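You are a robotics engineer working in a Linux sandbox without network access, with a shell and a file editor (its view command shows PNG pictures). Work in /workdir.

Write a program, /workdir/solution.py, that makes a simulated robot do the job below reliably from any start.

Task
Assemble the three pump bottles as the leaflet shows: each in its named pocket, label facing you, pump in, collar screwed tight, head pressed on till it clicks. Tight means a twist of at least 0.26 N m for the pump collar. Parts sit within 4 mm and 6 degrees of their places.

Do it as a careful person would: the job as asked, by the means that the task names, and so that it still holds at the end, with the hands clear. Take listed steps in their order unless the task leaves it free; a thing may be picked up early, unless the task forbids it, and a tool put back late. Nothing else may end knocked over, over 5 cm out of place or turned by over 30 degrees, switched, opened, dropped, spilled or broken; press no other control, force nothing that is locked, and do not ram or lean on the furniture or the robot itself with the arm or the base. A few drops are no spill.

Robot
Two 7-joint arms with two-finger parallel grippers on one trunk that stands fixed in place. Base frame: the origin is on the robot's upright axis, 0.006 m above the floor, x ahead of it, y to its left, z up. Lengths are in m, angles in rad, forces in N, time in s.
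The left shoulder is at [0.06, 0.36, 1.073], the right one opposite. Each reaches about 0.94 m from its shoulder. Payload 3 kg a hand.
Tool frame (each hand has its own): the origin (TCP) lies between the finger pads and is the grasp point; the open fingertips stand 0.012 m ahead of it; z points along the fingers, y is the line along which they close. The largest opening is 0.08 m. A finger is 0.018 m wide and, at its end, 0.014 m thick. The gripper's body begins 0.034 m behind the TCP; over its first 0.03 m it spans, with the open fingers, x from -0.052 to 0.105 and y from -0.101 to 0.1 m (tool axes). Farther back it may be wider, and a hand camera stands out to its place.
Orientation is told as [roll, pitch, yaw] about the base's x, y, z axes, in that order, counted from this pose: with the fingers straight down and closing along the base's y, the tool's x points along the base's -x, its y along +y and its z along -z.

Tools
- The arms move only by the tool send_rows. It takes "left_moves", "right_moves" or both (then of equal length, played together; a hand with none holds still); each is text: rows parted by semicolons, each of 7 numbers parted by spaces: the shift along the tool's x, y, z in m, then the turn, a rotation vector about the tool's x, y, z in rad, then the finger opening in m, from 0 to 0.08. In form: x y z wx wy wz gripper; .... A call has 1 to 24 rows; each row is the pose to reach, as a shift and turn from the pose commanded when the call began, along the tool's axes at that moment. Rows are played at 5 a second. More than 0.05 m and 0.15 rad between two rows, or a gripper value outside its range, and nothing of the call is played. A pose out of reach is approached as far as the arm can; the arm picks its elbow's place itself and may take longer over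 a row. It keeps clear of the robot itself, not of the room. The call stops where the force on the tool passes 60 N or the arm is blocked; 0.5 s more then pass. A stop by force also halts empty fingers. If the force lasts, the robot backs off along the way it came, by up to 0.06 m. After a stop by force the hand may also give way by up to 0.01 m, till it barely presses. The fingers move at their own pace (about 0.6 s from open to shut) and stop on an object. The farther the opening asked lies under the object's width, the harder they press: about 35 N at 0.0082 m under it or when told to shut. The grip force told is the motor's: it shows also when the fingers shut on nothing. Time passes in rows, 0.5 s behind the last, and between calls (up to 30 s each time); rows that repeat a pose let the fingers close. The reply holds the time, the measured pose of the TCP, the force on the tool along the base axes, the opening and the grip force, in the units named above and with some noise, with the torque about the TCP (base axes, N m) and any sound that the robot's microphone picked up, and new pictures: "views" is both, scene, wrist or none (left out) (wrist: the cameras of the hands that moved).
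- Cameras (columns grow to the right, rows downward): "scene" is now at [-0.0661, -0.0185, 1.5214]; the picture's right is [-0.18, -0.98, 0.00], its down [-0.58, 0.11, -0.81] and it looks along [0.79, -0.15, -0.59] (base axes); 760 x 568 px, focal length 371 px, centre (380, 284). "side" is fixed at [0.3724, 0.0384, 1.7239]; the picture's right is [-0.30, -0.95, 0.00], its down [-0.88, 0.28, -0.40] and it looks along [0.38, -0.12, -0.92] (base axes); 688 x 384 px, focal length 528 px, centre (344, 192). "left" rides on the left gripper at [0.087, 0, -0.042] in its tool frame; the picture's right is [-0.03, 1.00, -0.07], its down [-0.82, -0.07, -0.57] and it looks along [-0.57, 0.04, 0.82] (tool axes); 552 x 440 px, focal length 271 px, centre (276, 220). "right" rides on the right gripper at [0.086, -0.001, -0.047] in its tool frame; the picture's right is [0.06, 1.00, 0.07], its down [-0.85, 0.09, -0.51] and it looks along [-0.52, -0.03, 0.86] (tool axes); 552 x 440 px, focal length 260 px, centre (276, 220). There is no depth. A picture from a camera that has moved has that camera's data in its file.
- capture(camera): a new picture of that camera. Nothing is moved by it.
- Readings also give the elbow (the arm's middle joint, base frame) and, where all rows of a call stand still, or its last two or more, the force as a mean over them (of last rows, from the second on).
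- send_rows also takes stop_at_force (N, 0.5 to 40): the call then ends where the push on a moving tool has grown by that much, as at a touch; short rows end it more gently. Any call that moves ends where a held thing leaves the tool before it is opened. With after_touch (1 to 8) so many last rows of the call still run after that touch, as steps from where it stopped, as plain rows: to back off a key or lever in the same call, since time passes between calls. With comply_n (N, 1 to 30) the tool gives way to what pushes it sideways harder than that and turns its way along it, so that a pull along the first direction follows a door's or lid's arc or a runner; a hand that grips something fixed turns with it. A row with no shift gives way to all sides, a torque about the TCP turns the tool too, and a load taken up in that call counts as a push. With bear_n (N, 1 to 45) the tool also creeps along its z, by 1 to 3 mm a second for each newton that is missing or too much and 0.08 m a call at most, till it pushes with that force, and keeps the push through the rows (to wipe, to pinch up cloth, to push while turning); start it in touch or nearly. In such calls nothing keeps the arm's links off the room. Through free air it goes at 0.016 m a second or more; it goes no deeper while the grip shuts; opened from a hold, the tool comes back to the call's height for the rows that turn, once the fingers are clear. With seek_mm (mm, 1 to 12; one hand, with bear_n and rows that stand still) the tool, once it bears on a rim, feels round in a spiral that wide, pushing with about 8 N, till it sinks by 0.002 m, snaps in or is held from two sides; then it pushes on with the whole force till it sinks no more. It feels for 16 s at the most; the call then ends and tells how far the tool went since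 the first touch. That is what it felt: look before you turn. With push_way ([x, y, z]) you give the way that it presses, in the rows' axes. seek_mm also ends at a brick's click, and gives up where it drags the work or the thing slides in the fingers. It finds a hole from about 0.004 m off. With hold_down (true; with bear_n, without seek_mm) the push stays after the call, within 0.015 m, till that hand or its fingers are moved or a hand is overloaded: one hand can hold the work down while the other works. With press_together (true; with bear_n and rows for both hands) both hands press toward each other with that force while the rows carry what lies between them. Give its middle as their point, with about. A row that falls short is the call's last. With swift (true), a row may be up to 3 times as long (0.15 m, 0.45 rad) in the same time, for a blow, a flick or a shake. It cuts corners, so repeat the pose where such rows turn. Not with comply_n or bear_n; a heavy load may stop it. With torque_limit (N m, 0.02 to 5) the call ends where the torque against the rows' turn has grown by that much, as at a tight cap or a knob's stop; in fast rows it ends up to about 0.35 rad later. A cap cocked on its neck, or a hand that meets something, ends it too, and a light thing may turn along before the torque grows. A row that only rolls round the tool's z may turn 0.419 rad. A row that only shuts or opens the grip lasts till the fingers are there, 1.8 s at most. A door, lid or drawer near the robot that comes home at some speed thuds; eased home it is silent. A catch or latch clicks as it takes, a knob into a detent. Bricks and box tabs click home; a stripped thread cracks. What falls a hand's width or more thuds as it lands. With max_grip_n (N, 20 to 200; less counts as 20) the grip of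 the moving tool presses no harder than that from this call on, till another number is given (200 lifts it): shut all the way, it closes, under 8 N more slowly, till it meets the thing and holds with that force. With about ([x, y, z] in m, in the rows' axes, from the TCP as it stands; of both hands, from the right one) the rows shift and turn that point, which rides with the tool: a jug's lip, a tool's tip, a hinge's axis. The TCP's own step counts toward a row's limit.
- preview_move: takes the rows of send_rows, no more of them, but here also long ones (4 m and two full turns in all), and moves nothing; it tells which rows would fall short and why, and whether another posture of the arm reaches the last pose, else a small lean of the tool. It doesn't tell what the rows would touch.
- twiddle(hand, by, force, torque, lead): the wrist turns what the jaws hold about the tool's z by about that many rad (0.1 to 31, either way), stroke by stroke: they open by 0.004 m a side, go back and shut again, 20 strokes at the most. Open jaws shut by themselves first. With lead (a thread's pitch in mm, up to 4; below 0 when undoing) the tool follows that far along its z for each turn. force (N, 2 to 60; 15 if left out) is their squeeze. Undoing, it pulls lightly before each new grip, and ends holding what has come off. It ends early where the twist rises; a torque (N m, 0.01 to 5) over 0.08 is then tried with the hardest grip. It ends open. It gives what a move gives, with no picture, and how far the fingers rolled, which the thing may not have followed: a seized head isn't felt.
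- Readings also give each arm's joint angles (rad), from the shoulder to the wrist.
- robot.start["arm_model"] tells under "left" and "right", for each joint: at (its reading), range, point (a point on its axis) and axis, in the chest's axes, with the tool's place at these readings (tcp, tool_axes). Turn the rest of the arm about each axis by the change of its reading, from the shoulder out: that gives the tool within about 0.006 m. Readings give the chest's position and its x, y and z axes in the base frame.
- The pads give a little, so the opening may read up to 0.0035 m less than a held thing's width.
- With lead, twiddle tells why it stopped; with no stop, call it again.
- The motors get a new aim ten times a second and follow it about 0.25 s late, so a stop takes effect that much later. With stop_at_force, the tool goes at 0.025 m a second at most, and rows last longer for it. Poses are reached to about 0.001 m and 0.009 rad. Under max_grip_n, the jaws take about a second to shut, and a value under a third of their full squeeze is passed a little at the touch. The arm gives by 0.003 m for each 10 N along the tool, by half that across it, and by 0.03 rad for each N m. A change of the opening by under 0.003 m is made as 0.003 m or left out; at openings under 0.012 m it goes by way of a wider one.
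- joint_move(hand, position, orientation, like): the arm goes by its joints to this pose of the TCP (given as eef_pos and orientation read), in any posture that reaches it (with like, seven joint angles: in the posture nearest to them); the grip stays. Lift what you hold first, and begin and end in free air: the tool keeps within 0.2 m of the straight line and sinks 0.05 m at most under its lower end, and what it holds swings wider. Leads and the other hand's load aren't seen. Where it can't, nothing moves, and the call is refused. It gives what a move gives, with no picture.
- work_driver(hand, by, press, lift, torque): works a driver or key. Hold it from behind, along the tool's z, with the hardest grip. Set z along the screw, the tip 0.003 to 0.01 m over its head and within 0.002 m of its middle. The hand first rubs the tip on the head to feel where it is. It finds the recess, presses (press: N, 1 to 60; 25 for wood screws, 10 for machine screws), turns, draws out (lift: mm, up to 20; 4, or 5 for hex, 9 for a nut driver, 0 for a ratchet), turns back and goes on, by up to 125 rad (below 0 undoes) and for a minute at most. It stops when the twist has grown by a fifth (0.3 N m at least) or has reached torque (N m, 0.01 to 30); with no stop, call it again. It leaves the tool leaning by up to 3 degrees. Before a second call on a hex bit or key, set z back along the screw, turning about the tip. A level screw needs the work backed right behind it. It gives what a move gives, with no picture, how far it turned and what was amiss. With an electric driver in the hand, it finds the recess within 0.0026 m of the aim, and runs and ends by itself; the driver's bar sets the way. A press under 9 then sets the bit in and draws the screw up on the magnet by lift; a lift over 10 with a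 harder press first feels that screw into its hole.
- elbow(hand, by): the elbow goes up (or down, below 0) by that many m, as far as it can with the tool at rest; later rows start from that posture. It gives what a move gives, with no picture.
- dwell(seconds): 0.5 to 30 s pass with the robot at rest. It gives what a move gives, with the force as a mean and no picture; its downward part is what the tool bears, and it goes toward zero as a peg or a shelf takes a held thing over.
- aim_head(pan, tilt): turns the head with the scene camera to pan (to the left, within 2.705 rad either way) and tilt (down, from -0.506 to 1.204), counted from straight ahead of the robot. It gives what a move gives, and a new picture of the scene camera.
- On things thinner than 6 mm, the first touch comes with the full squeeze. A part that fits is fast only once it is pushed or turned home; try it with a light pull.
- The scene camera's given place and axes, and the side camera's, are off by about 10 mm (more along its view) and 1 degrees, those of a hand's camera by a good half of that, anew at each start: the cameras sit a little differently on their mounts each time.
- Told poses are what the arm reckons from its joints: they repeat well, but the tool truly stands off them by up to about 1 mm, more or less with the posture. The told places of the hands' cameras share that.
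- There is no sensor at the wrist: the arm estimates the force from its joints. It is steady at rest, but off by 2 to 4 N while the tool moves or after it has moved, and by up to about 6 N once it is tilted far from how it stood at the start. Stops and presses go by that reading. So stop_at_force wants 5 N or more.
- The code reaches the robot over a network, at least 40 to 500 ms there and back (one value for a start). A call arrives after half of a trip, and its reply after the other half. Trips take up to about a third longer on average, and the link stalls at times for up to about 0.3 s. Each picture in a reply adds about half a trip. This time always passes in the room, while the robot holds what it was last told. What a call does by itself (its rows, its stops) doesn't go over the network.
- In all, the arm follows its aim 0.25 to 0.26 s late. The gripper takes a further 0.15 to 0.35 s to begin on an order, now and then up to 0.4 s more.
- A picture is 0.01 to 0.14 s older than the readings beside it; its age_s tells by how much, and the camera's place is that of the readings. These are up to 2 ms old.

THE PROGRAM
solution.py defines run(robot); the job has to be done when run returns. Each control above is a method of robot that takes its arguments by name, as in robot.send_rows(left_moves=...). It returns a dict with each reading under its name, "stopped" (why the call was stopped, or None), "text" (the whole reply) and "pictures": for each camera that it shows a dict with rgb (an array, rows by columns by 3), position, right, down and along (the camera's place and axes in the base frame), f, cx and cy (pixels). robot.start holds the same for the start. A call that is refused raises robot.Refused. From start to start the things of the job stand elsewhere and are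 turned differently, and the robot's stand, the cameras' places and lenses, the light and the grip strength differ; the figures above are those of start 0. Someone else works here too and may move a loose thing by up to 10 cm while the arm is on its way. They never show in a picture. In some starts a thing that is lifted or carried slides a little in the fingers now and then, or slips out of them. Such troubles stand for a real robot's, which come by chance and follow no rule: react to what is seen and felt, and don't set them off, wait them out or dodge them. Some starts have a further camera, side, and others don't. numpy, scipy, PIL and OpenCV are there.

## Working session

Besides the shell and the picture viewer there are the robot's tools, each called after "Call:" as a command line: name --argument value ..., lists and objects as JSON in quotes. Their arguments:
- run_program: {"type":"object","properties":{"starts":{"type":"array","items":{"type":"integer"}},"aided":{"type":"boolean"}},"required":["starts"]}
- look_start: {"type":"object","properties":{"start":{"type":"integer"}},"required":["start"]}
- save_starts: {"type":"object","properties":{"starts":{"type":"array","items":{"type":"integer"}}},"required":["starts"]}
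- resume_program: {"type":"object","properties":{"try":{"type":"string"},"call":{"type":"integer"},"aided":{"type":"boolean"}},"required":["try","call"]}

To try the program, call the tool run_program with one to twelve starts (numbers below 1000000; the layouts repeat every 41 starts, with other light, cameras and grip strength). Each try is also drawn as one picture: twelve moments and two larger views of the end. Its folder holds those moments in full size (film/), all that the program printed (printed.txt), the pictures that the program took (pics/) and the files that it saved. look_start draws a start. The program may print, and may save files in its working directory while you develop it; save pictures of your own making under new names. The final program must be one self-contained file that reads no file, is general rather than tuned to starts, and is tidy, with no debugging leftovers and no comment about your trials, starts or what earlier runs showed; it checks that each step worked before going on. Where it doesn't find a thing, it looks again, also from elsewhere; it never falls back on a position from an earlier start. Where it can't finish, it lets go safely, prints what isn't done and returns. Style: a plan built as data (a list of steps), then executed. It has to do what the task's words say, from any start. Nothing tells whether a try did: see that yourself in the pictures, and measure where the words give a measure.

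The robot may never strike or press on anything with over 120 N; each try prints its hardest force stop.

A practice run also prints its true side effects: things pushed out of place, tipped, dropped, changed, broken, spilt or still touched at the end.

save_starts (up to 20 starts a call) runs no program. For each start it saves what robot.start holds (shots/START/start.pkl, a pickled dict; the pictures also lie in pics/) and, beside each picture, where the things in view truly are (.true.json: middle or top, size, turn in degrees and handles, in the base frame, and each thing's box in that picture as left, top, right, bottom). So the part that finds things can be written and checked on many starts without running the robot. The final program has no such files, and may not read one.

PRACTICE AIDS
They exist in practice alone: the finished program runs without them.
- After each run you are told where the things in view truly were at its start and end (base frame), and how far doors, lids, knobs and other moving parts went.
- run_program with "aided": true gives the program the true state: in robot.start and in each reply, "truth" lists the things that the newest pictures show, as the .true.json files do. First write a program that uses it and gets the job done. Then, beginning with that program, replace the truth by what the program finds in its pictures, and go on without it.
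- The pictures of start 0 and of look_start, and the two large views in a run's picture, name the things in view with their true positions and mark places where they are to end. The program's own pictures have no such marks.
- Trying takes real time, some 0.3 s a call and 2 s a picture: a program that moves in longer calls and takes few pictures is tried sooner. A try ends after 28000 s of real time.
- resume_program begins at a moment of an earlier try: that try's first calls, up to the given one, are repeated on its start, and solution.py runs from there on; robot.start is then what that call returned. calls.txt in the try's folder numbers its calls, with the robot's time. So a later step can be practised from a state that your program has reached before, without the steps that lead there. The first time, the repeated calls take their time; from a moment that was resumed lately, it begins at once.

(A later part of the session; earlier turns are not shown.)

View /workdir/view/a.png

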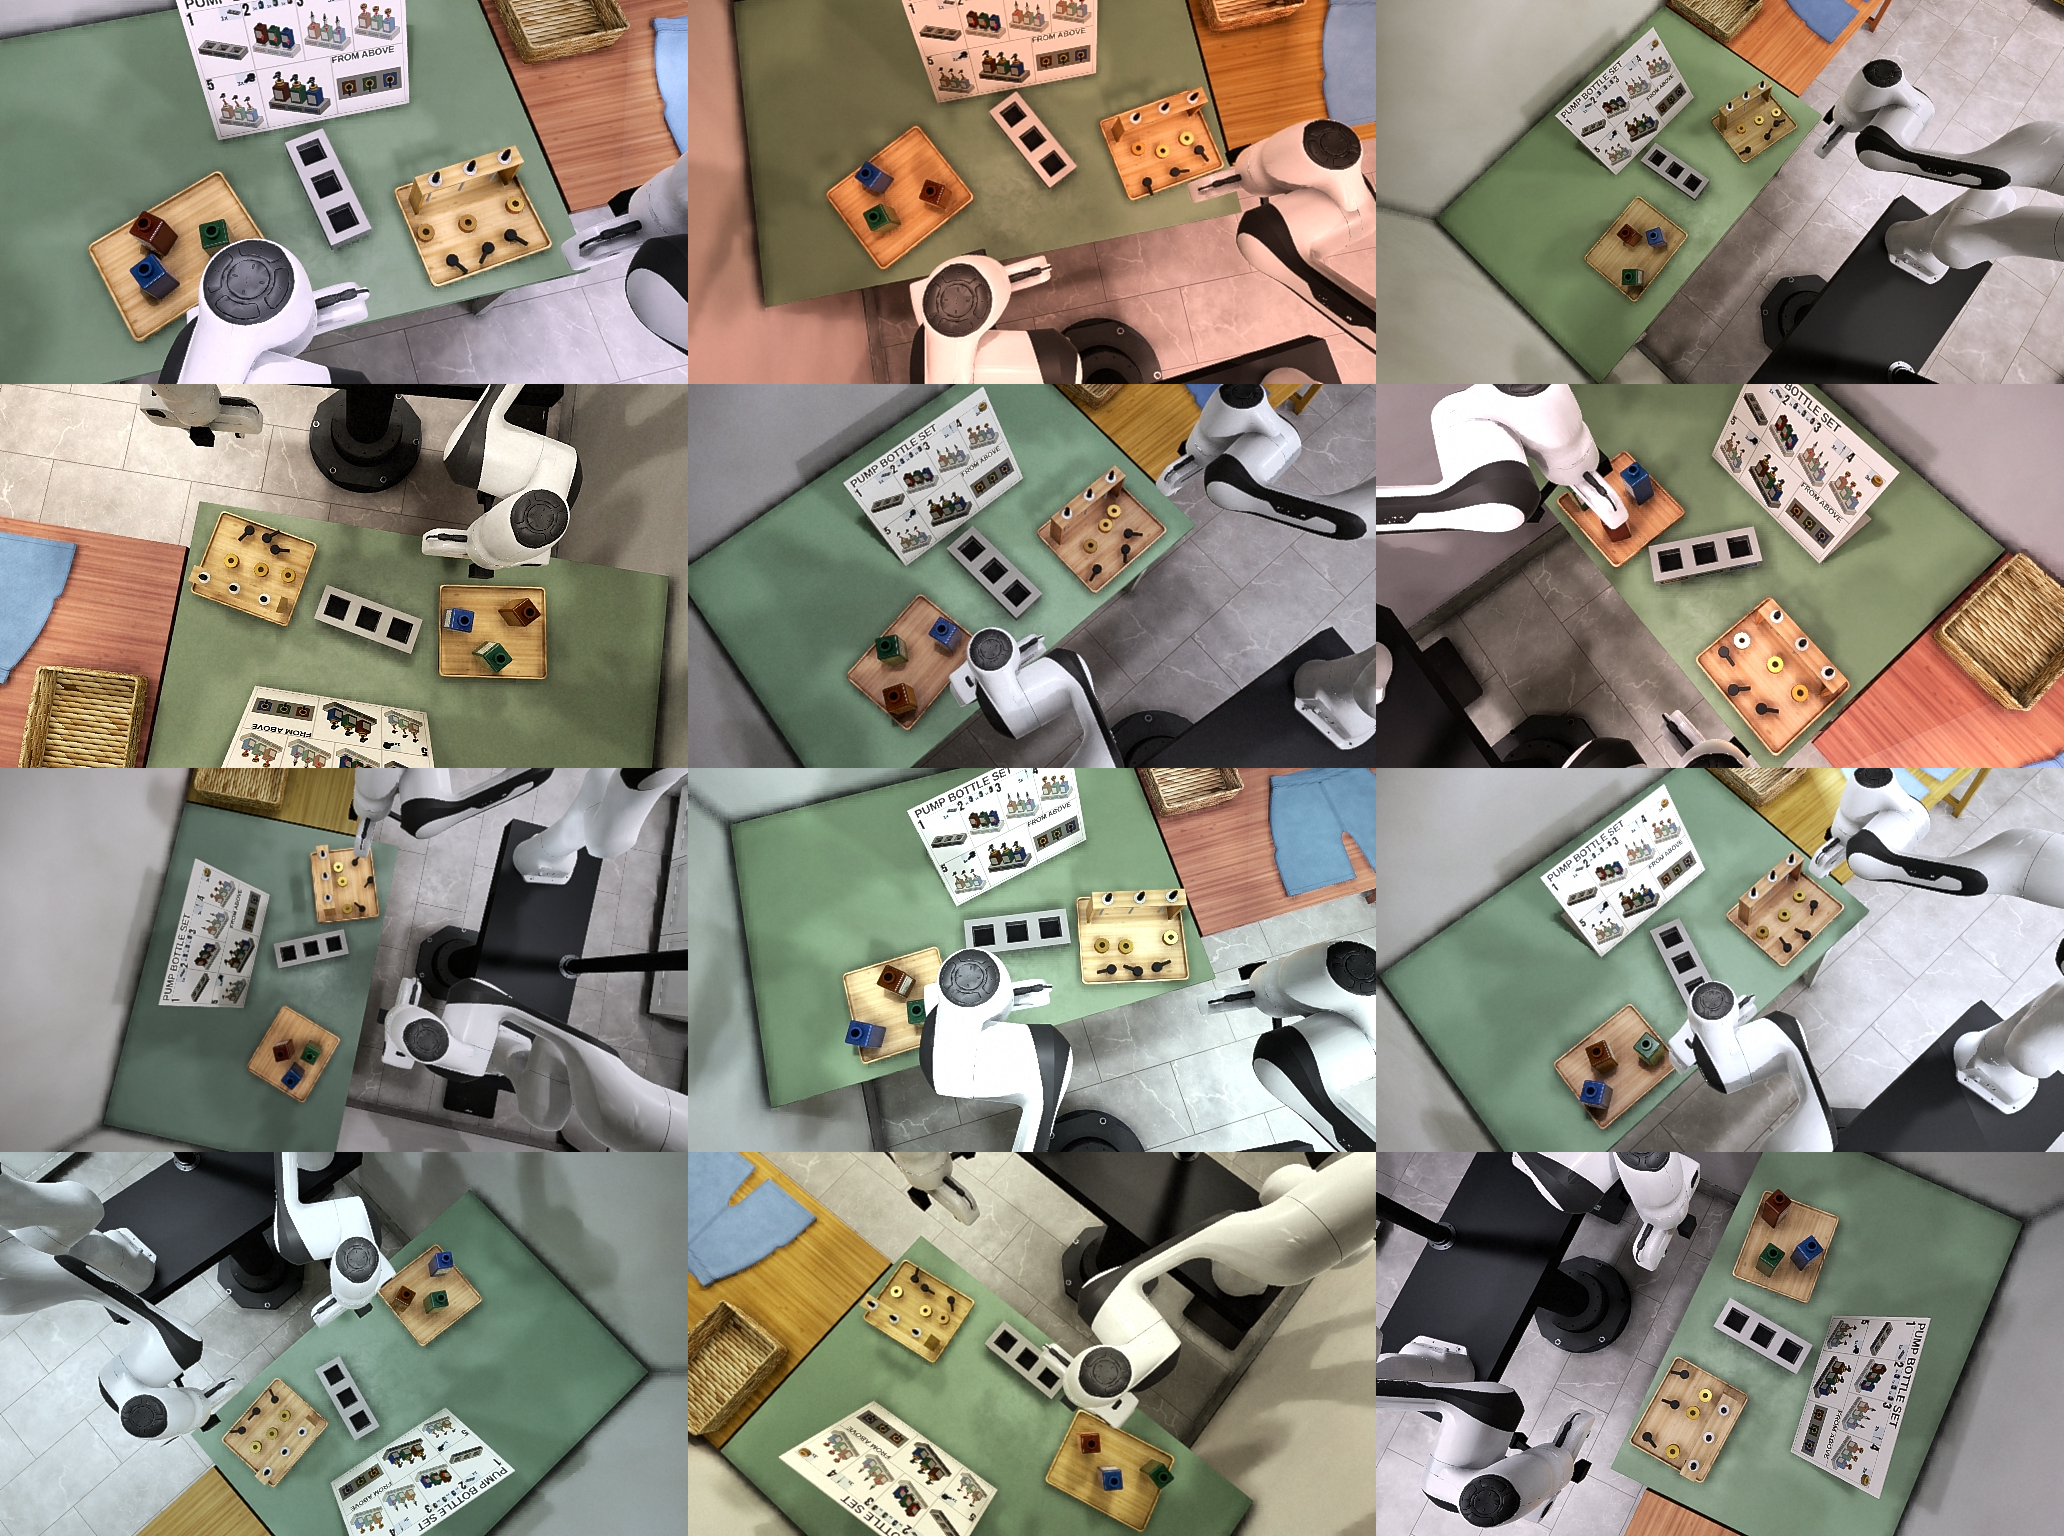

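```bash
cd /workdir; cat > dev/stats2.py <<'E'
import pickle,json,glob,numpy as np
for s in range(40):
    d=pickle.load(open(f'shots/{s}/start.pkl','rb'))
    things={}
    for f in glob.glob(f'shots/{s}/pics/*.true.json'):
        for t in json.load(open(f))['things']:
            things[(t['name'],tuple(t['centre']))]=t
    T=list(things.values())
    g=lambda n:[t for t in T if t['name']==n]
    h=g('stone bottle holder')[0]; p=g('pump tray'); 
    B=np.array([t['centre'] for t in T if t['name'].endswith('bottle')])
    tilts=[(t['name'],t['tilt']) for t in T if t['tilt']]
    print(s,'H',h['centre'][:2],h['yaw'],h['size'][0],h['foot_top_z'][0],'P',p and (p[0]['centre'][:2],p[0]['yaw']),'B',B.min(0)[:2],B.max(0)[:2],len(T),tilts, set(t['name'] for t in T)-{'stone bottle holder','pump tray','bottle tray','pump collar','pump head','pump with dip tube','blue body wash bottle','brown shampoo bottle','green conditioner bottle'}, d['pictures']['left']['rgb'].shape,d['pictures']['left']['f'],d['pictures']['scene']['f'])
E
python3 dev/stats2.py
```

```text
0 H [0.785, -0.058] -173.0 0.241 0.734 P ([0.641, -0.314], -88.0) B [0.689 0.168] [0.772 0.291] 15 [] set() (440, 552, 3) 271.0 371.3
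1 H [0.823, 0.039] -158.0 0.247 0.733 P ([0.724, -0.271], -87.0) B [0.73  0.302] [0.832 0.439] 14 [] set() (440, 552, 3) 274.5 284.4
2 H [0.818, -0.008] -174.0 0.244 0.741 P ([0.735, -0.345], -102.0) B [0.655 0.205] [0.76  0.345] 14 [] set() (440, 552, 3) 276.6 381.3
3 H [0.783, 0.039] 75.0 0.248 0.733 P ([0.683, -0.253], -105.0) B [0.736 0.247] [0.843 0.389] 15 [] set() (440, 552, 3) 245.8 332.9
4 H [0.78, 0.173] -169.0 0.273 0.732 P ([0.719, -0.143], -82.0) B [0.619 0.368] [0.734 0.542] 15 [] set() (440, 552, 3) 295.4 391.8
5 H [0.833, 0.012] -32.0 0.268 0.745 P ([0.751, -0.301], -93.0) B [0.716 0.217] [0.832 0.35 ] 15 [] set() (440, 552, 3) 268.7 320.0
6 H [0.763, 0.184] 27.0 0.254 0.747 P ([0.71, -0.077], -68.0) B [0.665 0.524] [0.757 0.615] 14 [] set() (440, 552, 3) 260.1 346.4
7 H [0.817, 0.133] 87.0 0.277 0.731 P ([0.753, -0.172], -97.0) B [0.613 0.398] [0.731 0.543] 14 [] set() (440, 552, 3) 286.4 288.9
8 H [0.779, 0.084] 166.0 0.268 0.741 P ([0.72, -0.256], -86.0) B [0.632 0.31 ] [0.701 0.48 ] 15 [] set() (440, 552, 3) 260.8 346.4
9 H [0.792, -0.038] 174.0 0.244 0.748 P ([0.745, -0.274], -77.0) B [0.633 0.277] [0.718 0.438] 15 [] set() (440, 552, 3) 269.4 348.9
10 H [0.665, 0.071] -88.0 0.242 0.743 P ([0.762, -0.26], -80.0) B [0.67  0.337] [0.756 0.518] 15 [] set() (440, 552, 3) 303.6 314.6
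11 H [0.84, 0.136] 175.0 0.277 0.732 P ([0.75, -0.172], -94.0) B [0.718 0.338] [0.852 0.484] 14 [] set() (440, 552, 3) 265.3 335.4
12 H [0.727, 0.028] 158.0 0.267 0.748 P ([0.696, -0.227], -97.0) B [0.657 0.303] [0.751 0.418] 15 [] set() (440, 552, 3) 298.3 319.1
13 H [0.792, 0.095] -58.0 0.263 0.734 P ([0.652, -0.222], -96.0) B [0.729 0.331] [0.794 0.504] 14 [] set() (440, 552, 3) 301.0 379.0
14 H [0.782, 0.123] 152.0 0.257 0.746 P ([0.631, -0.227], -95.0) B [0.671 0.413] [0.768 0.515] 14 [] set() (440, 552, 3) 252.0 371.4
15 H [0.777, -0.041] -174.0 0.249 0.75 P ([0.703, -0.262], -80.0) B [0.711 0.227] [0.816 0.42 ] 15 [] set() (440, 552, 3) 302.4 354.4
16 H [0.804, 0.108] -138.0 0.26 0.739 P ([0.734, -0.207], -105.0) B [0.681 0.346] [0.801 0.462] 15 [] set() (440, 552, 3) 282.5 296.5
17 H [0.791, 0.058] 19.0 0.244 0.734 P ([0.644, -0.193], -91.0) B [0.69  0.295] [0.817 0.458] 15 [] set() (440, 552, 3) 252.3 323.8
18 H [0.731, 0.157] -3.0 0.241 0.738 P ([0.731, -0.126], -80.0) B [0.653 0.323] [0.752 0.452] 15 [] set() (440, 552, 3) 249.9 323.0
19 H [0.751, 0.191] -1.0 0.248 0.745 P ([0.687, -0.119], -72.0) B [0.608 0.367] [0.732 0.553] 15 [] set() (440, 552, 3) 301.8 394.9
20 H [0.759, 0.101] 2.0 0.276 0.734 P ([0.674, -0.208], -98.0) B [0.726 0.383] [0.825 0.531] 14 [] set() (440, 552, 3) 302.2 287.6
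21 H [0.802, 0.031] 172.0 0.253 0.74 P ([0.749, -0.291], -105.0) B [0.712 0.248] [0.793 0.442] 15 [] set() (440, 552, 3) 291.7 346.9
22 H [0.77, 0.094] 156.0 0.244 0.746 P ([0.674, -0.243], -78.0) B [0.672 0.365] [0.779 0.499] 15 [] set() (440, 552, 3) 281.9 321.8
23 H [0.838, 0.099] -149.0 0.262 0.744 P ([0.714, -0.221], -96.0) B [0.792 0.322] [0.846 0.481] 14 [] set() (440, 552, 3) 289.7 364.0
24 H [0.759, 0.211] -94.0 0.244 0.744 P ([0.733, -0.08], -73.0) B [0.613 0.458] [0.745 0.609] 15 [] set() (440, 552, 3) 296.1 312.3
25 H [0.826, 0.049] 53.0 0.276 0.739 P ([0.673, -0.248], -91.0) B [0.73  0.279] [0.841 0.408] 14 [] set() (440, 552, 3) 289.3 379.4
26 H [0.805, 0.124] 53.0 0.279 0.739 P ([0.759, -0.234], -89.0) B [0.661 0.331] [0.759 0.472] 15 [] set() (440, 552, 3) 305.5 370.9
27 H [0.758, 0.249] 157.0 0.243 0.731 P ([0.713, -0.089], -80.0) B [0.635 0.461] [0.754 0.607] 14 [] set() (440, 552, 3) 266.5 383.4
28 H [0.745, 0.139] -176.0 0.242 0.746 P ([0.674, -0.188], -89.0) B [0.688 0.337] [0.787 0.492] 15 [] set() (440, 552, 3) 264.3 354.0
29 H [0.738, 0.106] 11.0 0.244 0.748 P ([0.697, -0.175], -80.0) B [0.658 0.348] [0.788 0.459] 15 [('pump head', 1)] set() (440, 552, 3) 240.5 387.9
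30 H [0.778, 0.181] -154.0 0.251 0.73 P ([0.705, -0.136], -82.0) B [0.685 0.425] [0.802 0.557] 14 [] set() (440, 552, 3) 305.1 334.5
31 H [0.821, 0.021] -174.0 0.243 0.744 P ([0.661, -0.239], -91.0) B [0.667 0.226] [0.787 0.355] 15 [] set() (440, 552, 3) 264.1 328.1
32 H [0.782, 0.06] 26.0 0.253 0.731 P ([0.706, -0.203], -78.0) B [0.68  0.347] [0.774 0.509] 15 [] set() (440, 552, 3) 277.5 313.5
33 H [0.769, 0.103] -160.0 0.268 0.736 P ([0.713, -0.202], -99.0) B [0.66  0.352] [0.785 0.474] 15 [] set() (440, 552, 3) 254.7 376.9
34 H [0.785, 0.122] 99.0 0.277 0.734 P ([0.725, -0.217], -103.0) B [0.63  0.335] [0.722 0.476] 15 [] set() (440, 552, 3) 289.8 312.9
35 H [0.734, 0.178] 169.0 0.259 0.741 P ([0.699, -0.124], -89.0) B [0.62  0.344] [0.735 0.473] 15 [] set() (440, 552, 3) 276.6 340.0
36 H [0.875, 0.085] 87.0 0.249 0.745 P ([0.744, -0.205], -107.0) B [0.656 0.329] [0.789 0.466] 14 [] set() (440, 552, 3) 245.6 388.1
37 H [0.749, 0.127] 175.0 0.27 0.749 P ([0.702, -0.182], -94.0) B [0.625 0.381] [0.747 0.55 ] 15 [] set() (440, 552, 3) 299.2 293.5
38 H [0.794, 0.123] -28.0 0.241 0.732 P ([0.732, -0.205], -87.0) B [0.601 0.327] [0.722 0.459] 15 [] set() (440, 552, 3) 257.5 369.3
39 H [0.822, 0.139] -4.0 0.277 0.737 P ([0.724, -0.218], -80.0) B [0.736 0.28 ] [0.835 0.433] 15 [] set() (440, 552, 3) 292.2 304.1
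```

Call:
look_start --start 3

```text
clock: 0.0
left_eef_pos: [0.6444, 0.2074, 1.0131]
left_orientation: [0.0, -0.002, 0.002]
left_ft_force: [0.0, 0.0, 0.0]
left_moment: [0.0, 0.0, 0.0]
left_width: 0.0801
left_finger_force: 0.0
left_joint angles: [0.168, 0.223, 0.094, 1.934, -0.024, 0.986, 0.274]
left_elbow: [0.2071, 0.327, 1.363]
right_eef_pos: [0.4462, -0.3016, 1.0004]
right_orientation: [0.0, 0.002, 0.0]
right_ft_force: [0.0, 0.0, 0.0]
right_moment: [0.0, 0.0, 0.0]
right_width: 0.0801
right_finger_force: 0.1
right_joint angles: [0.068, -0.382, 0.084, 2.667, 0.042, 0.857, 0.119]
right_elbow: [0.0181, -0.3561, 1.397]
chest position: [-0.0001, -0.0001, 1.0729]
chest axes: [[1.0, 0.0, 0.0], [0.0, 1.0, 0.0], [0.0, 0.0, 1.0]]
head pan, tilt: [0.01, 0.747]
pictures: runs/003_start3/pics/000_scene.png, runs/003_start3/pics/000_right.png, runs/003_start3/pics/000_left.png, runs/003_start3/pics/000_side.png
```

View /workdir/runs/003_start3/pics/000_side.png

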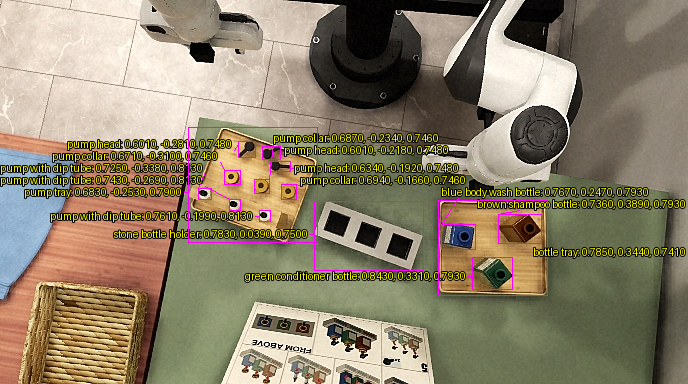

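```bash
cd /workdir; cat > dev/base.py <<'E'
import numpy as np, pickle
from scipy.spatial.transform import Rotation as Rot
R0=np.diag([-1.,1.,-1.])
def rpy2R(o): return Rot.from_euler('xyz',o).as_matrix()@R0
def R2rpy(R): return Rot.from_matrix(R@R0.T).as_euler('xyz')
class Bot:
    def __init__(s,robot):
        s.r=robot; s.last=robot.start
        s.p={h:np.array(s.last[h+'_eef_pos'],float) for h in('left','right')}
        s.R={h:rpy2R(s.last[h+'_orientation']) for h in('left','right')}
        s.g={h:min(.08,s.last[h+'_width']) for h in('left','right')}
    def pos(s,h): return np.array(s.last[h+'_eef_pos'])
    def rot(s,h): return rpy2R(s.last[h+'_orientation'])
    def rows(s,h,poses):
        out=[]
        for p,R,g in poses:
            d=s.R[h].T@(p-s.p[h]); w=Rot.from_matrix(s.R[h].T@R).as_rotvec()
            out.append(' '.join('%.5f'%v for v in [*d,*w,g]))
        return '; '.join(out)
    def go(s,h,p=None,R=None,g=None,step=.04,turn=.14,hold=0,views='none',**kw):
        p=s.p[h] if p is None else np.array(p,float); R=s.R[h] if R is None else R; g=s.g[h] if g is None else g
        p0,Ra=s.p[h].copy(),s.R[h].copy()
        w=Rot.from_matrix(Ra.T@R).as_rotvec()
        n=max(1,int(np.ceil(max(np.linalg.norm(p-p0)/step,np.linalg.norm(w)/turn))))
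        P=[(p0+(p-p0)*k/n,Ra@Rot.from_rotvec(w*k/n).as_matrix(),g) for k in range(1,n+1)]+[(p,R,g)]*hold
        while P:
            c,P=P[:20],P[20:]
            s.last=s.r.send_rows(**{h+'_moves':s.rows(h,c)},views=views if not P else 'none',**kw)
            s.p[h],s.R[h],s.g[h]=c[-1]
            if s.last['stopped']:
                print('STOP',s.last['stopped']); s.p[h],s.R[h]=s.pos(h),s.rot(h); break
        return s.last
E
cat > dev/t1.py <<'E'
def run(robot):
    b=Bot(robot)
    print(robot.start.get('truth'))
    T=robot.start['truth']
    H=[t for t in T if 'holder' in t['name']][0]; hc=np.array(H['centre'])
    r=b.go('right',[.45,-.5,1.05]); print(r['text'])
    r=b.go('left',[.78,hc[1],1.02],rpy2R([0,-.5,0]),views='wrist'); print(r['text']); print(r['truth'])
    r=b.go('left',[.88,hc[1]+.08,.97],rpy2R([0,-.6,0]),views='wrist'); print(r['text'])
    r=b.go('left',[.88,hc[1]-.08,.97],rpy2R([0,-.6,0]),views='wrist'); print(r['text'])
    r=b.go('left',[hc[0]-.06,hc[1],.86],rpy2R([0,0,0]),views='wrist'); print(r['text'])
    r=b.go('left',[hc[0]-.08,hc[1],.80],rpy2R([0,-.3,0]),views='wrist'); print(r['text'])
    r=b.go('left',[hc[0]-.08,hc[1],1],rpy2R([0,0,0]))
    r=b.go('left',[.62,.42,.93],rpy2R([0,0,0]),views='wrist')
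    P=[t for t in T if 'pump tray' in t['name']][0]; pc=np.array(P['centre'])
    r=b.go('right',[pc[0]-.05,pc[1],.93],views='wrist')
    r=b.go('right',[pc[0]-.08,pc[1],.83],rpy2R([0,-.3,0]),views='wrist')
    r=b.go('right',[pc[0]-.1,pc[1],.79],rpy2R([0,-.1,0]),views='wrist')
    r=b.go('right',[pc[0]-.1,pc[1],.95],rpy2R([0,-.1,0]))
    r=b.go('right',[pc[0]+.0,pc[1],.91],rpy2R([0,-.5,0]),views='both')
    print(r.keys()); print(dir(robot))
E
cat dev/base.py dev/t1.py > solution.py
```

```text
(no output)
```

Call:
run_program --starts '[10]' --aided true

```text
start 10: the program ran to its end; ended at 25 s after 13 calls; force stops 0; side effects: none; picture: runs/004_start10/film.png
truly, at the start (base frame, m): stone bottle holder middle [0.665, 0.071, 0.76], turned -88.0 degrees; brown shampoo bottle middle [0.725, 0.337, 0.802], turned 135.0 degrees; pump with dip tube middle [0.81, -0.182, 0.821], turned 155.0 degrees; green conditioner bottle middle [0.67, 0.518, 0.802], turned -103.0 degrees; pump with dip tube middle [0.821, -0.25, 0.821], turned -150.0 degrees; blue body wash bottle middle [0.756, 0.435, 0.802], turned -44.0 degrees; pump with dip tube middle [0.833, -0.319, 0.821], turned 88.0 degrees; pump collar middle [0.733, -0.189, 0.756], turned 31.0 degrees; pump head middle [0.687, -0.2, 0.758], turned 142.0 degrees; pump collar middle [0.751, -0.242, 0.756], turned -25.0 degrees; pump head middle [0.701, -0.28, 0.758], turned -172.0 degrees; pump collar middle [0.765, -0.345, 0.756], turned 0.0 degrees; pump head middle [0.693, -0.338, 0.758], turned -63.0 degrees; bottle tray middle [0.738, 0.431, 0.751], turned -76.0 degrees; pump tray middle [0.762, -0.26, 0.799], turned -80.0 degrees
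truly, at the end (base frame, m): stone bottle holder middle [0.731, 0.022, 0.76], turned -89.0 degrees; brown shampoo bottle middle [0.725, 0.337, 0.802], turned 135.0 degrees; pump with dip tube middle [0.81, -0.182, 0.821], turned 155.0 degrees; green conditioner bottle middle [0.67, 0.518, 0.802], turned -103.0 degrees; pump with dip tube middle [0.821, -0.25, 0.821], turned -150.0 degrees; blue body wash bottle middle [0.756, 0.435, 0.802], turned -44.0 degrees; pump with dip tube middle [0.833, -0.319, 0.821], turned 88.0 degrees; pump collar middle [0.733, -0.189, 0.756], turned 31.0 degrees; pump head middle [0.687, -0.2, 0.758], turned 142.0 degrees; pump collar middle [0.751, -0.242, 0.756], turned -25.0 degrees; pump head middle [0.701, -0.28, 0.758], turned -172.0 degrees; pump collar middle [0.765, -0.345, 0.756], turned 0.0 degrees; pump head middle [0.693, -0.338, 0.758], turned -63.0 degrees; pump tray middle [0.762, -0.26, 0.799], turned -80.0 degrees; bottle tray middle [0.738, 0.431, 0.751], turned -76.0 degrees
eft_orientation: [-0.003, -0.005, 0.0]
left_ft_force: [-0.7, -0.4, 1.6]
left_moment: [0.03, -0.05, -0.03]
left_width: 0.08
left_finger_force: 0.1
left_joint angles: [0.344, 0.496, 0.148, 1.967, -0.112, 0.681, 0.56]
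left_elbow: [0.265, 0.2739, 1.3119]
right_eef_pos: [0.4497, -0.4997, 1.05]
right_orientation: [0.002, 0.0, 0.0]
right_ft_force: [-0.6, -1.6, 0.1]
right_moment: [0.25, -0.07, -0.15]
right_width: 0.08
right_finger_force: 0.0
right_joint angles: [-0.094, -0.393, -0.239, 2.527, -0.106, 1.0, -0.258]
right_elbow: [0.0118, -0.375, 1.3961]
left joints allow a turn about the tool's z of: [4.712, -2.094]
chest position: [0.0002, 0.0001, 1.073]
chest axes: [[1.0, 0.0001, -0.0001], [-0.0001, 1.0, 0.0], [0.0001, 0.0, 1.0]]
head pan, tilt: [0.091, 0.733]
clock: 12.8
left_eef_pos: [0.5847, 0.071, 0.8005]
left_orientation: [-0.004, -0.3, -0.003]
left_ft_force: [-0.1, -0.8, 4.3]
left_moment: [0.09, 0.23, 0.1]
left_width: 0.08
left_finger_force: 0.0
left_joint angles: [0.616, 0.553, -0.136, 2.173, -0.426, 0.169, 0.916]
left_elbow: [0.259, 0.2329, 1.2989]
right_eef_pos: [0.4495, -0.5, 1.05]
right_orientation: [0.002, 0.0, 0.0]
right_ft_force: [-0.3, -2.1, -0.4]
right_moment: [0.32, -0.03, -0.16]
right_width: 0.08
right_finger_force: 0.1
right_joint angles: [-0.094, -0.393, -0.239, 2.527, -0.106, 1.0, -0.258]
right_elbow: [0.0118, -0.375, 1.3961]
left joints allow a turn about the tool's z of: [5.061, -2.269]
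chest position: [-0.0, -0.0, 1.073]
chest axes: [[1.0, 0.0, 0.0001], [0.0, 1.0, 0.0001], [-0.0001, -0.0001, 1.0]]
head pan, tilt: [0.091, 0.733]
dict_keys(['stopped', 'text', 'clock', 'left_eef_pos', 'left_orientation', 'left_ft_force', 'left_moment', 'left_width', 'left_finger_force', 'left_joint angles', 'left_elbow', 'right_eef_pos', 'right_orientation', 'right_ft_force', 'right_moment', 'right_width', 'right_finger_force', 'right_joint angles', 'right_elbow', "right joints allow a turn about the tool's z of", 'chest position', 'chest axes', 'head pan, tilt', 'truth', 'pictures'])
['Refused', '__class__', '__copy__', '__deepcopy__', '__delattr__', '__dict__', '__dir__', '__doc__', '__eq__', '__firstlineno__', '__format__', '__ge__', '__getattr__', '__getattribute__', '__getstate__', '__gt__', '__hash__', '__init__', '__init_subclass__', '__le__', '__lt__', '__module__', '__ne__', '__new__', '__reduce__', '__reduce_ex__', '__repr__', '__setattr__', '__sizeof__', '__static_attributes__', '__str__', '__subclasshook__', '__weakref__', '_answer', '_n', 'start']
```

```bash
cd /workdir; ls runs/004_start10 runs/004_start10/pics; cat runs/004_start10/calls.txt | cut -c1-200; python3 -c "
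import cv2,numpy as np,glob
fs=sorted(glob.glob('runs/004_start10/pics/*left.png'))
print(fs)
ims=[cv2.resize(cv2.rotate(cv2.imread(f),cv2.ROTATE_180),None,fx=1.8,fy=1.8,interpolation=cv2.INTER_CUBIC) for f in fs]
cv2.imwrite('view/a.png',np.hstack(ims[-5:-3]))
cv2.imwrite('view/b.png',np.hstack(ims[-3:-1]))
"
```

```text
runs/004_start10:
calls.txt
film
film.png
pics
printed.txt
solution.py

runs/004_start10/pics:
000_left.json
000_left.png
000_right.json
000_right.png
000_scene.json
000_scene.png
000_side.json
000_side.png
002_left.json
002_left.png
003_left.json
003_left.png
005_left.json
005_left.png
006_left.json
006_left.png
007_left.json
007_left.png
010_left.json
010_left.png
011_right.json
011_right.png
013_right.json
013_right.png
014_right.json
014_right.png
016_right.json
016_right.png
016_scene.json
016_scene.png
1 2.2 s send_rows
2 4.6 s send_rows
3 7.1 s send_rows
4 8.7 s send_rows
5 11.4 s send_rows
6 12.8 s send_rows
7 14.5 s send_rows
8 17.0 s send_rows
9 19.7 s send_rows
10 21.0 s send_rows
11 22.1 s send_rows
12 23.6 s send_rows
13 25.0 s send_rows
['runs/004_start10/pics/000_left.png', 'runs/004_start10/pics/002_left.png', 'runs/004_start10/pics/003_left.png', 'runs/004_start10/pics/005_left.png', 'runs/004_start10/pics/006_left.png', 'runs/004_start10/pics/007_left.png', 'runs/004_start10/pics/010_left.png']
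```

View /workdir/view/a.png

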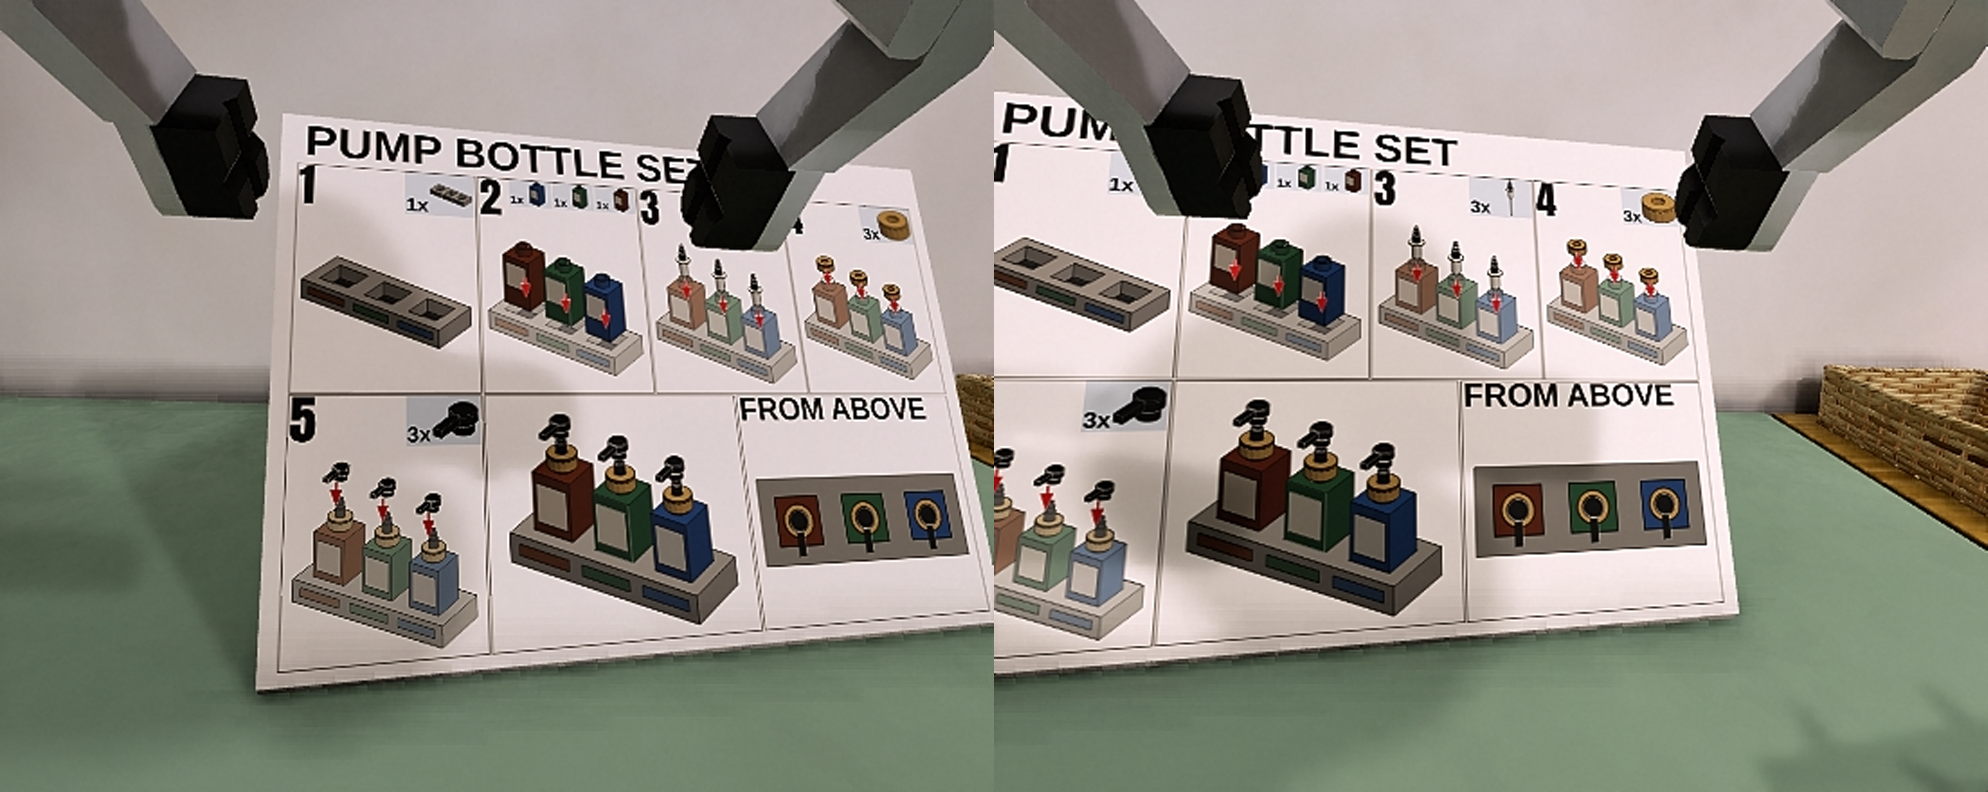

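View /workdir/view/b.png

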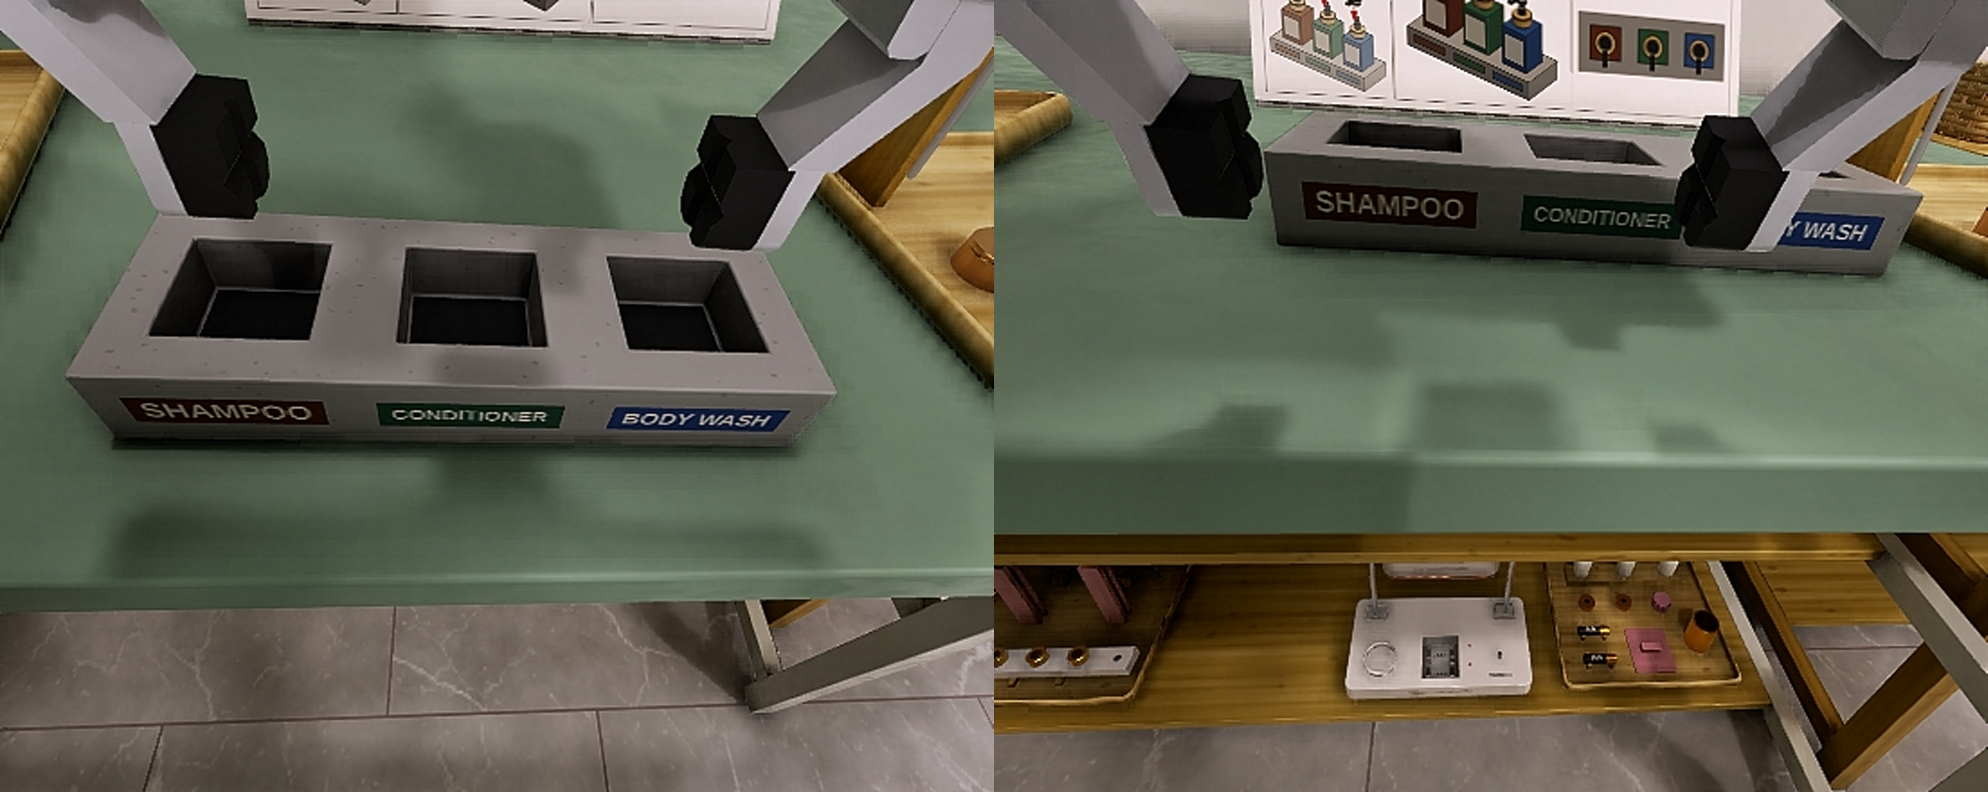

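```bash
cd /workdir; cat > dev/mont.py <<'E'
import sys,cv2,numpy as np
# usage: mont.py out scale cols files...
out,sc,cols=sys.argv[1],float(sys.argv[2]),int(sys.argv[3])
ims=[]
for f in sys.argv[4:]:
    i=cv2.imread(f)
    if f.endswith('left.png') or f.endswith('right.png'): i=cv2.rotate(i,cv2.ROTATE_180)
    i=cv2.resize(i,None,fx=sc,fy=sc,interpolation=cv2.INTER_CUBIC if sc>1 else cv2.INTER_AREA)
    cv2.putText(i,'/'.join(f.split('/')[1::2]),(3,12),0,.4,(0,255,255),1)
    ims.append(i)
h=max(i.shape[0] for i in ims);w=max(i.shape[1] for i in ims)
ims=[cv2.copyMakeBorder(i,0,h-i.shape[0],0,w-i.shape[1],0) for i in ims]
while len(ims)%cols: ims.append(np.zeros_like(ims[0]))
cv2.imwrite(out,np.vstack([np.hstack(ims[i:i+cols]) for i in range(0,len(ims),cols)]))
E
P=runs/004_start10/pics; python3 dev/mont.py view/a.png 1.7 2 $P/010_left.png $P/013_right.png $P/014_right.png $P/016_right.png; head -c 1500 runs/004_start10/printed.txt
```

```text
[{'name': 'stone bottle holder', 'centre': [0.665, 0.071, 0.76], 'size': [0.242, 0.085, 0.033], 'yaw': -88.0, 'tilt': 0, 'foot_top_z': [0.743, 0.776]}, {'name': 'brown shampoo bottle', 'centre': [0.725, 0.337, 0.802], 'size': [0.048, 0.048, 0.108], 'yaw': 135.0, 'tilt': 0, 'foot_top_z': [0.748, 0.856]}, {'name': 'pump with dip tube', 'centre': [0.81, -0.182, 0.821], 'size': [0.025, 0.025, 0.134], 'yaw': 155.0, 'tilt': 0, 'foot_top_z': [0.754, 0.888]}, {'name': 'green conditioner bottle', 'centre': [0.67, 0.518, 0.802], 'size': [0.048, 0.048, 0.108], 'yaw': -103.0, 'tilt': 0, 'foot_top_z': [0.748, 0.856]}, {'name': 'pump with dip tube', 'centre': [0.821, -0.25, 0.821], 'size': [0.025, 0.025, 0.134], 'yaw': -150.0, 'tilt': 0, 'foot_top_z': [0.754, 0.888]}, {'name': 'blue body wash bottle', 'centre': [0.756, 0.435, 0.802], 'size':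 [0.048, 0.048, 0.108], 'yaw': -44.0, 'tilt': 0, 'foot_top_z': [0.748, 0.856]}, {'name': 'pump with dip tube', 'centre': [0.833, -0.319, 0.821], 'size': [0.025, 0.025, 0.134], 'yaw': 88.0, 'tilt': 0, 'foot_top_z': [0.754, 0.888]}, {'name': 'pump collar', 'centre': [0.733, -0.189, 0.756], 'size': [0.034, 0.034, 0.016], 'yaw': 31.0, 'tilt': 0, 'foot_top_z': [0.748, 0.763]}, {'name': 'pump head', 'centre': [0.687, -0.2, 0.758], 'size': [0.023, 0.047, 0.02], 'yaw': 142.0, 'tilt': 0, 'foot_top_z': [0.748, 0.768]}, {'name': 'pump collar', 'centre': [0.751, -0.242, 0.756], 'size': [0.034, 0.034, 0.016], 'yaw': -25.0, 'tilt': 0, 'foot_top_z': [0.748, 0.763]}, {
```

View /workdir/view/a.png

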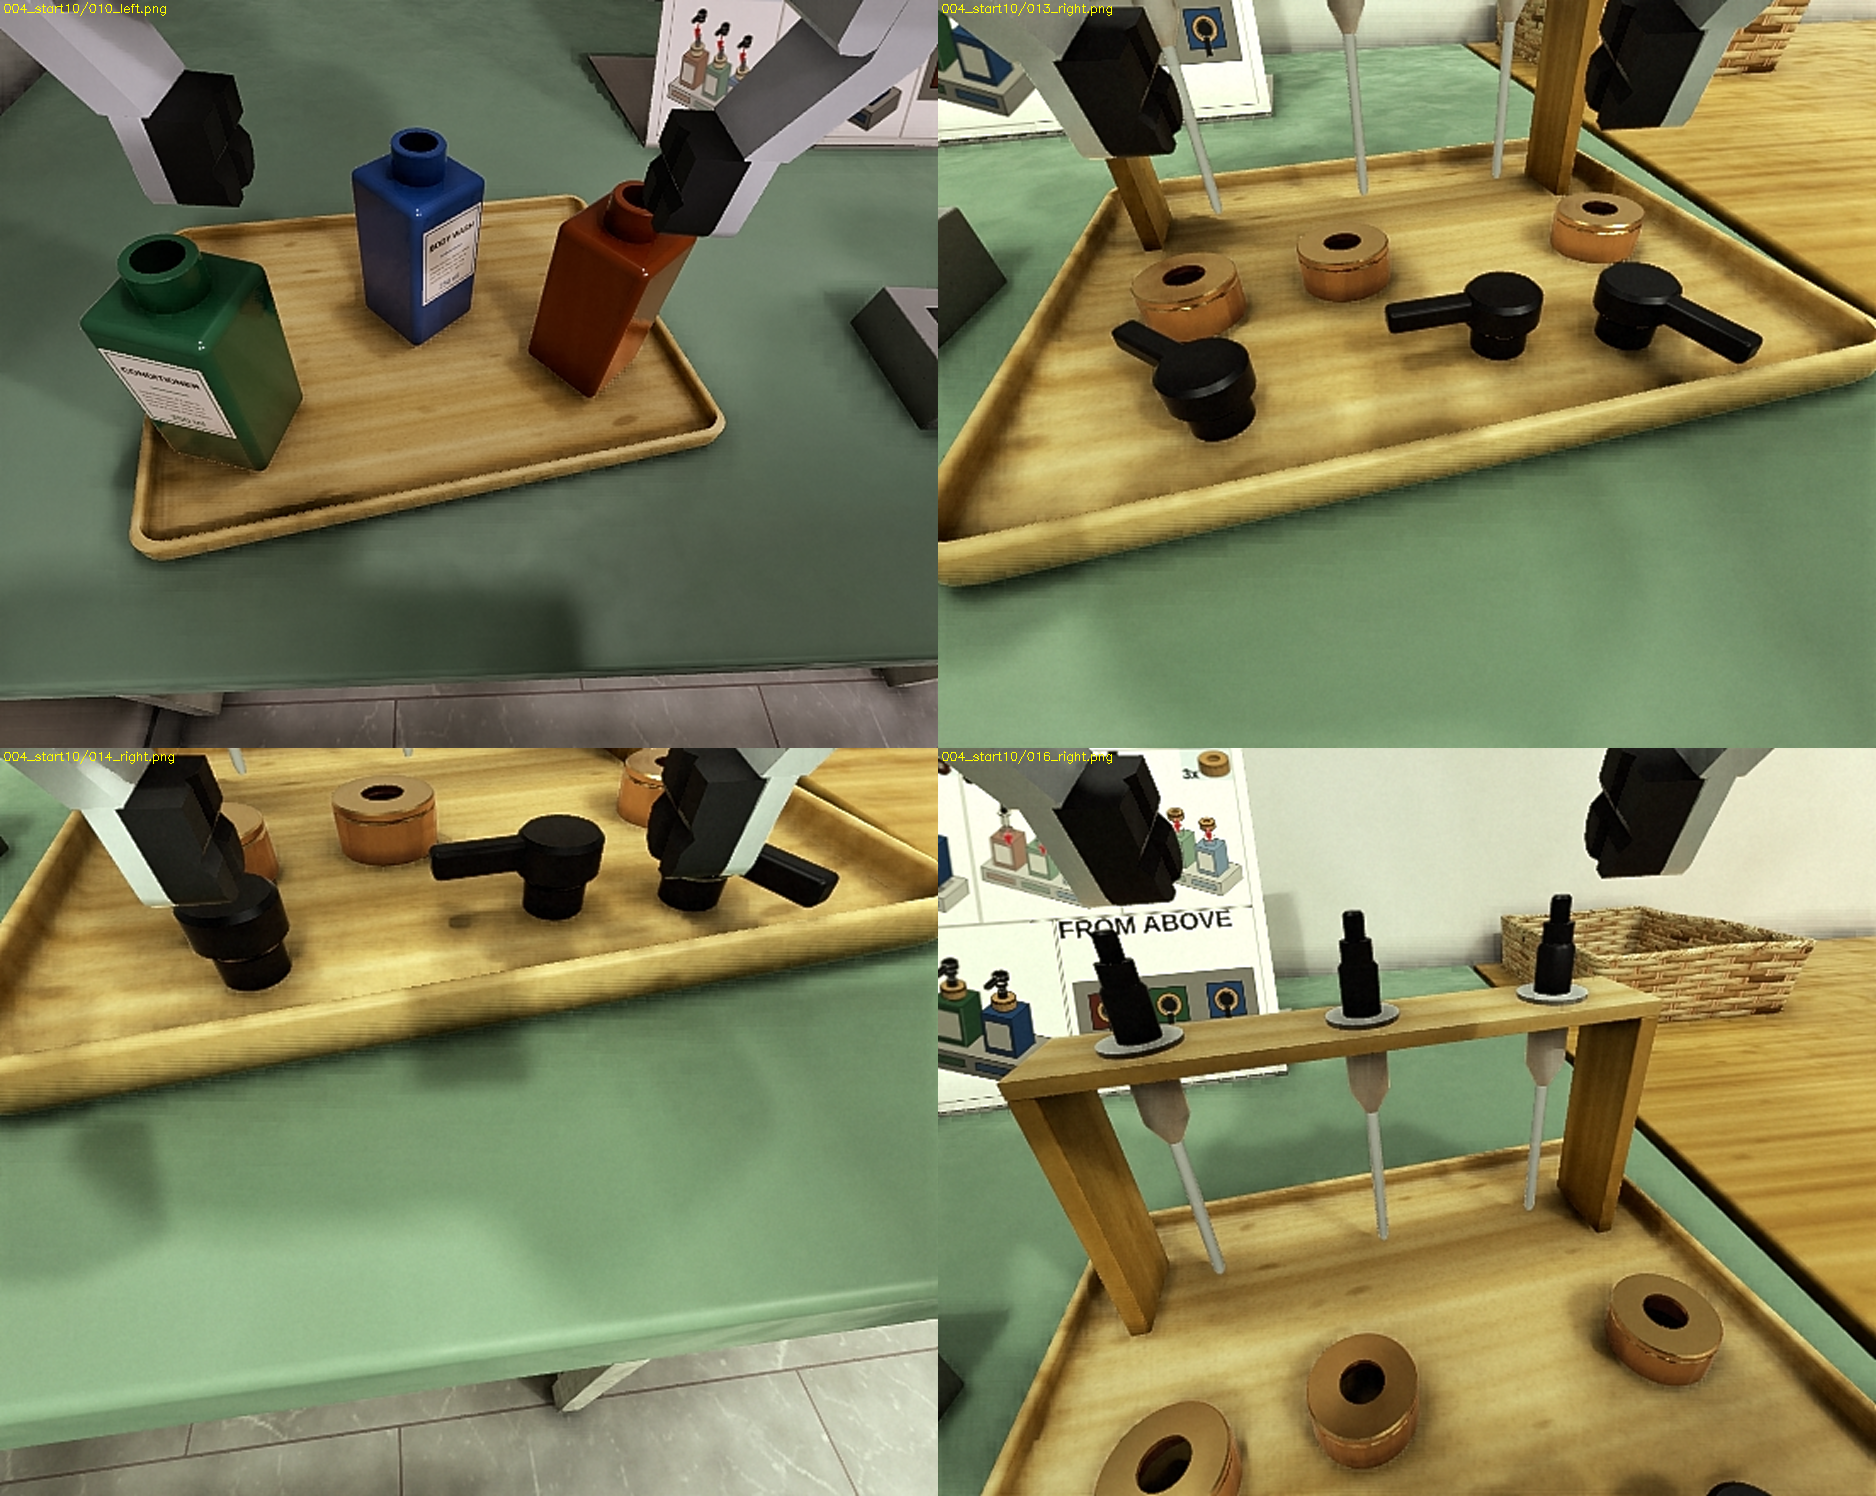

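Call:
save_starts --starts '[41,42,43,44,82,83,4100,4101]'

```text
shots/41: start.pkl, pics/000_scene.true.json, pics/000_right.true.json, pics/000_left.true.json, pics/000_side.true.json
shots/42: start.pkl, pics/000_scene.true.json, pics/000_right.true.json, pics/000_left.true.json, pics/000_side.true.json
shots/43: start.pkl, pics/000_scene.true.json, pics/000_right.true.json, pics/000_left.true.json, pics/000_side.true.json
shots/44: start.pkl, pics/000_scene.true.json, pics/000_right.true.json, pics/000_left.true.json, pics/000_side.true.json
shots/82: start.pkl, pics/000_scene.true.json, pics/000_right.true.json, pics/000_left.true.json, pics/000_side.true.json
shots/83: start.pkl, pics/000_scene.true.json, pics/000_right.true.json, pics/000_left.true.json, pics/000_side.true.json
shots/4100: start.pkl, pics/000_scene.true.json, pics/000_right.true.json, pics/000_left.true.json, pics/000_side.true.json
shots/4101: start.pkl, pics/000_scene.true.json, pics/000_right.true.json, pics/000_left.true.json, pics/000_side.true.json
```

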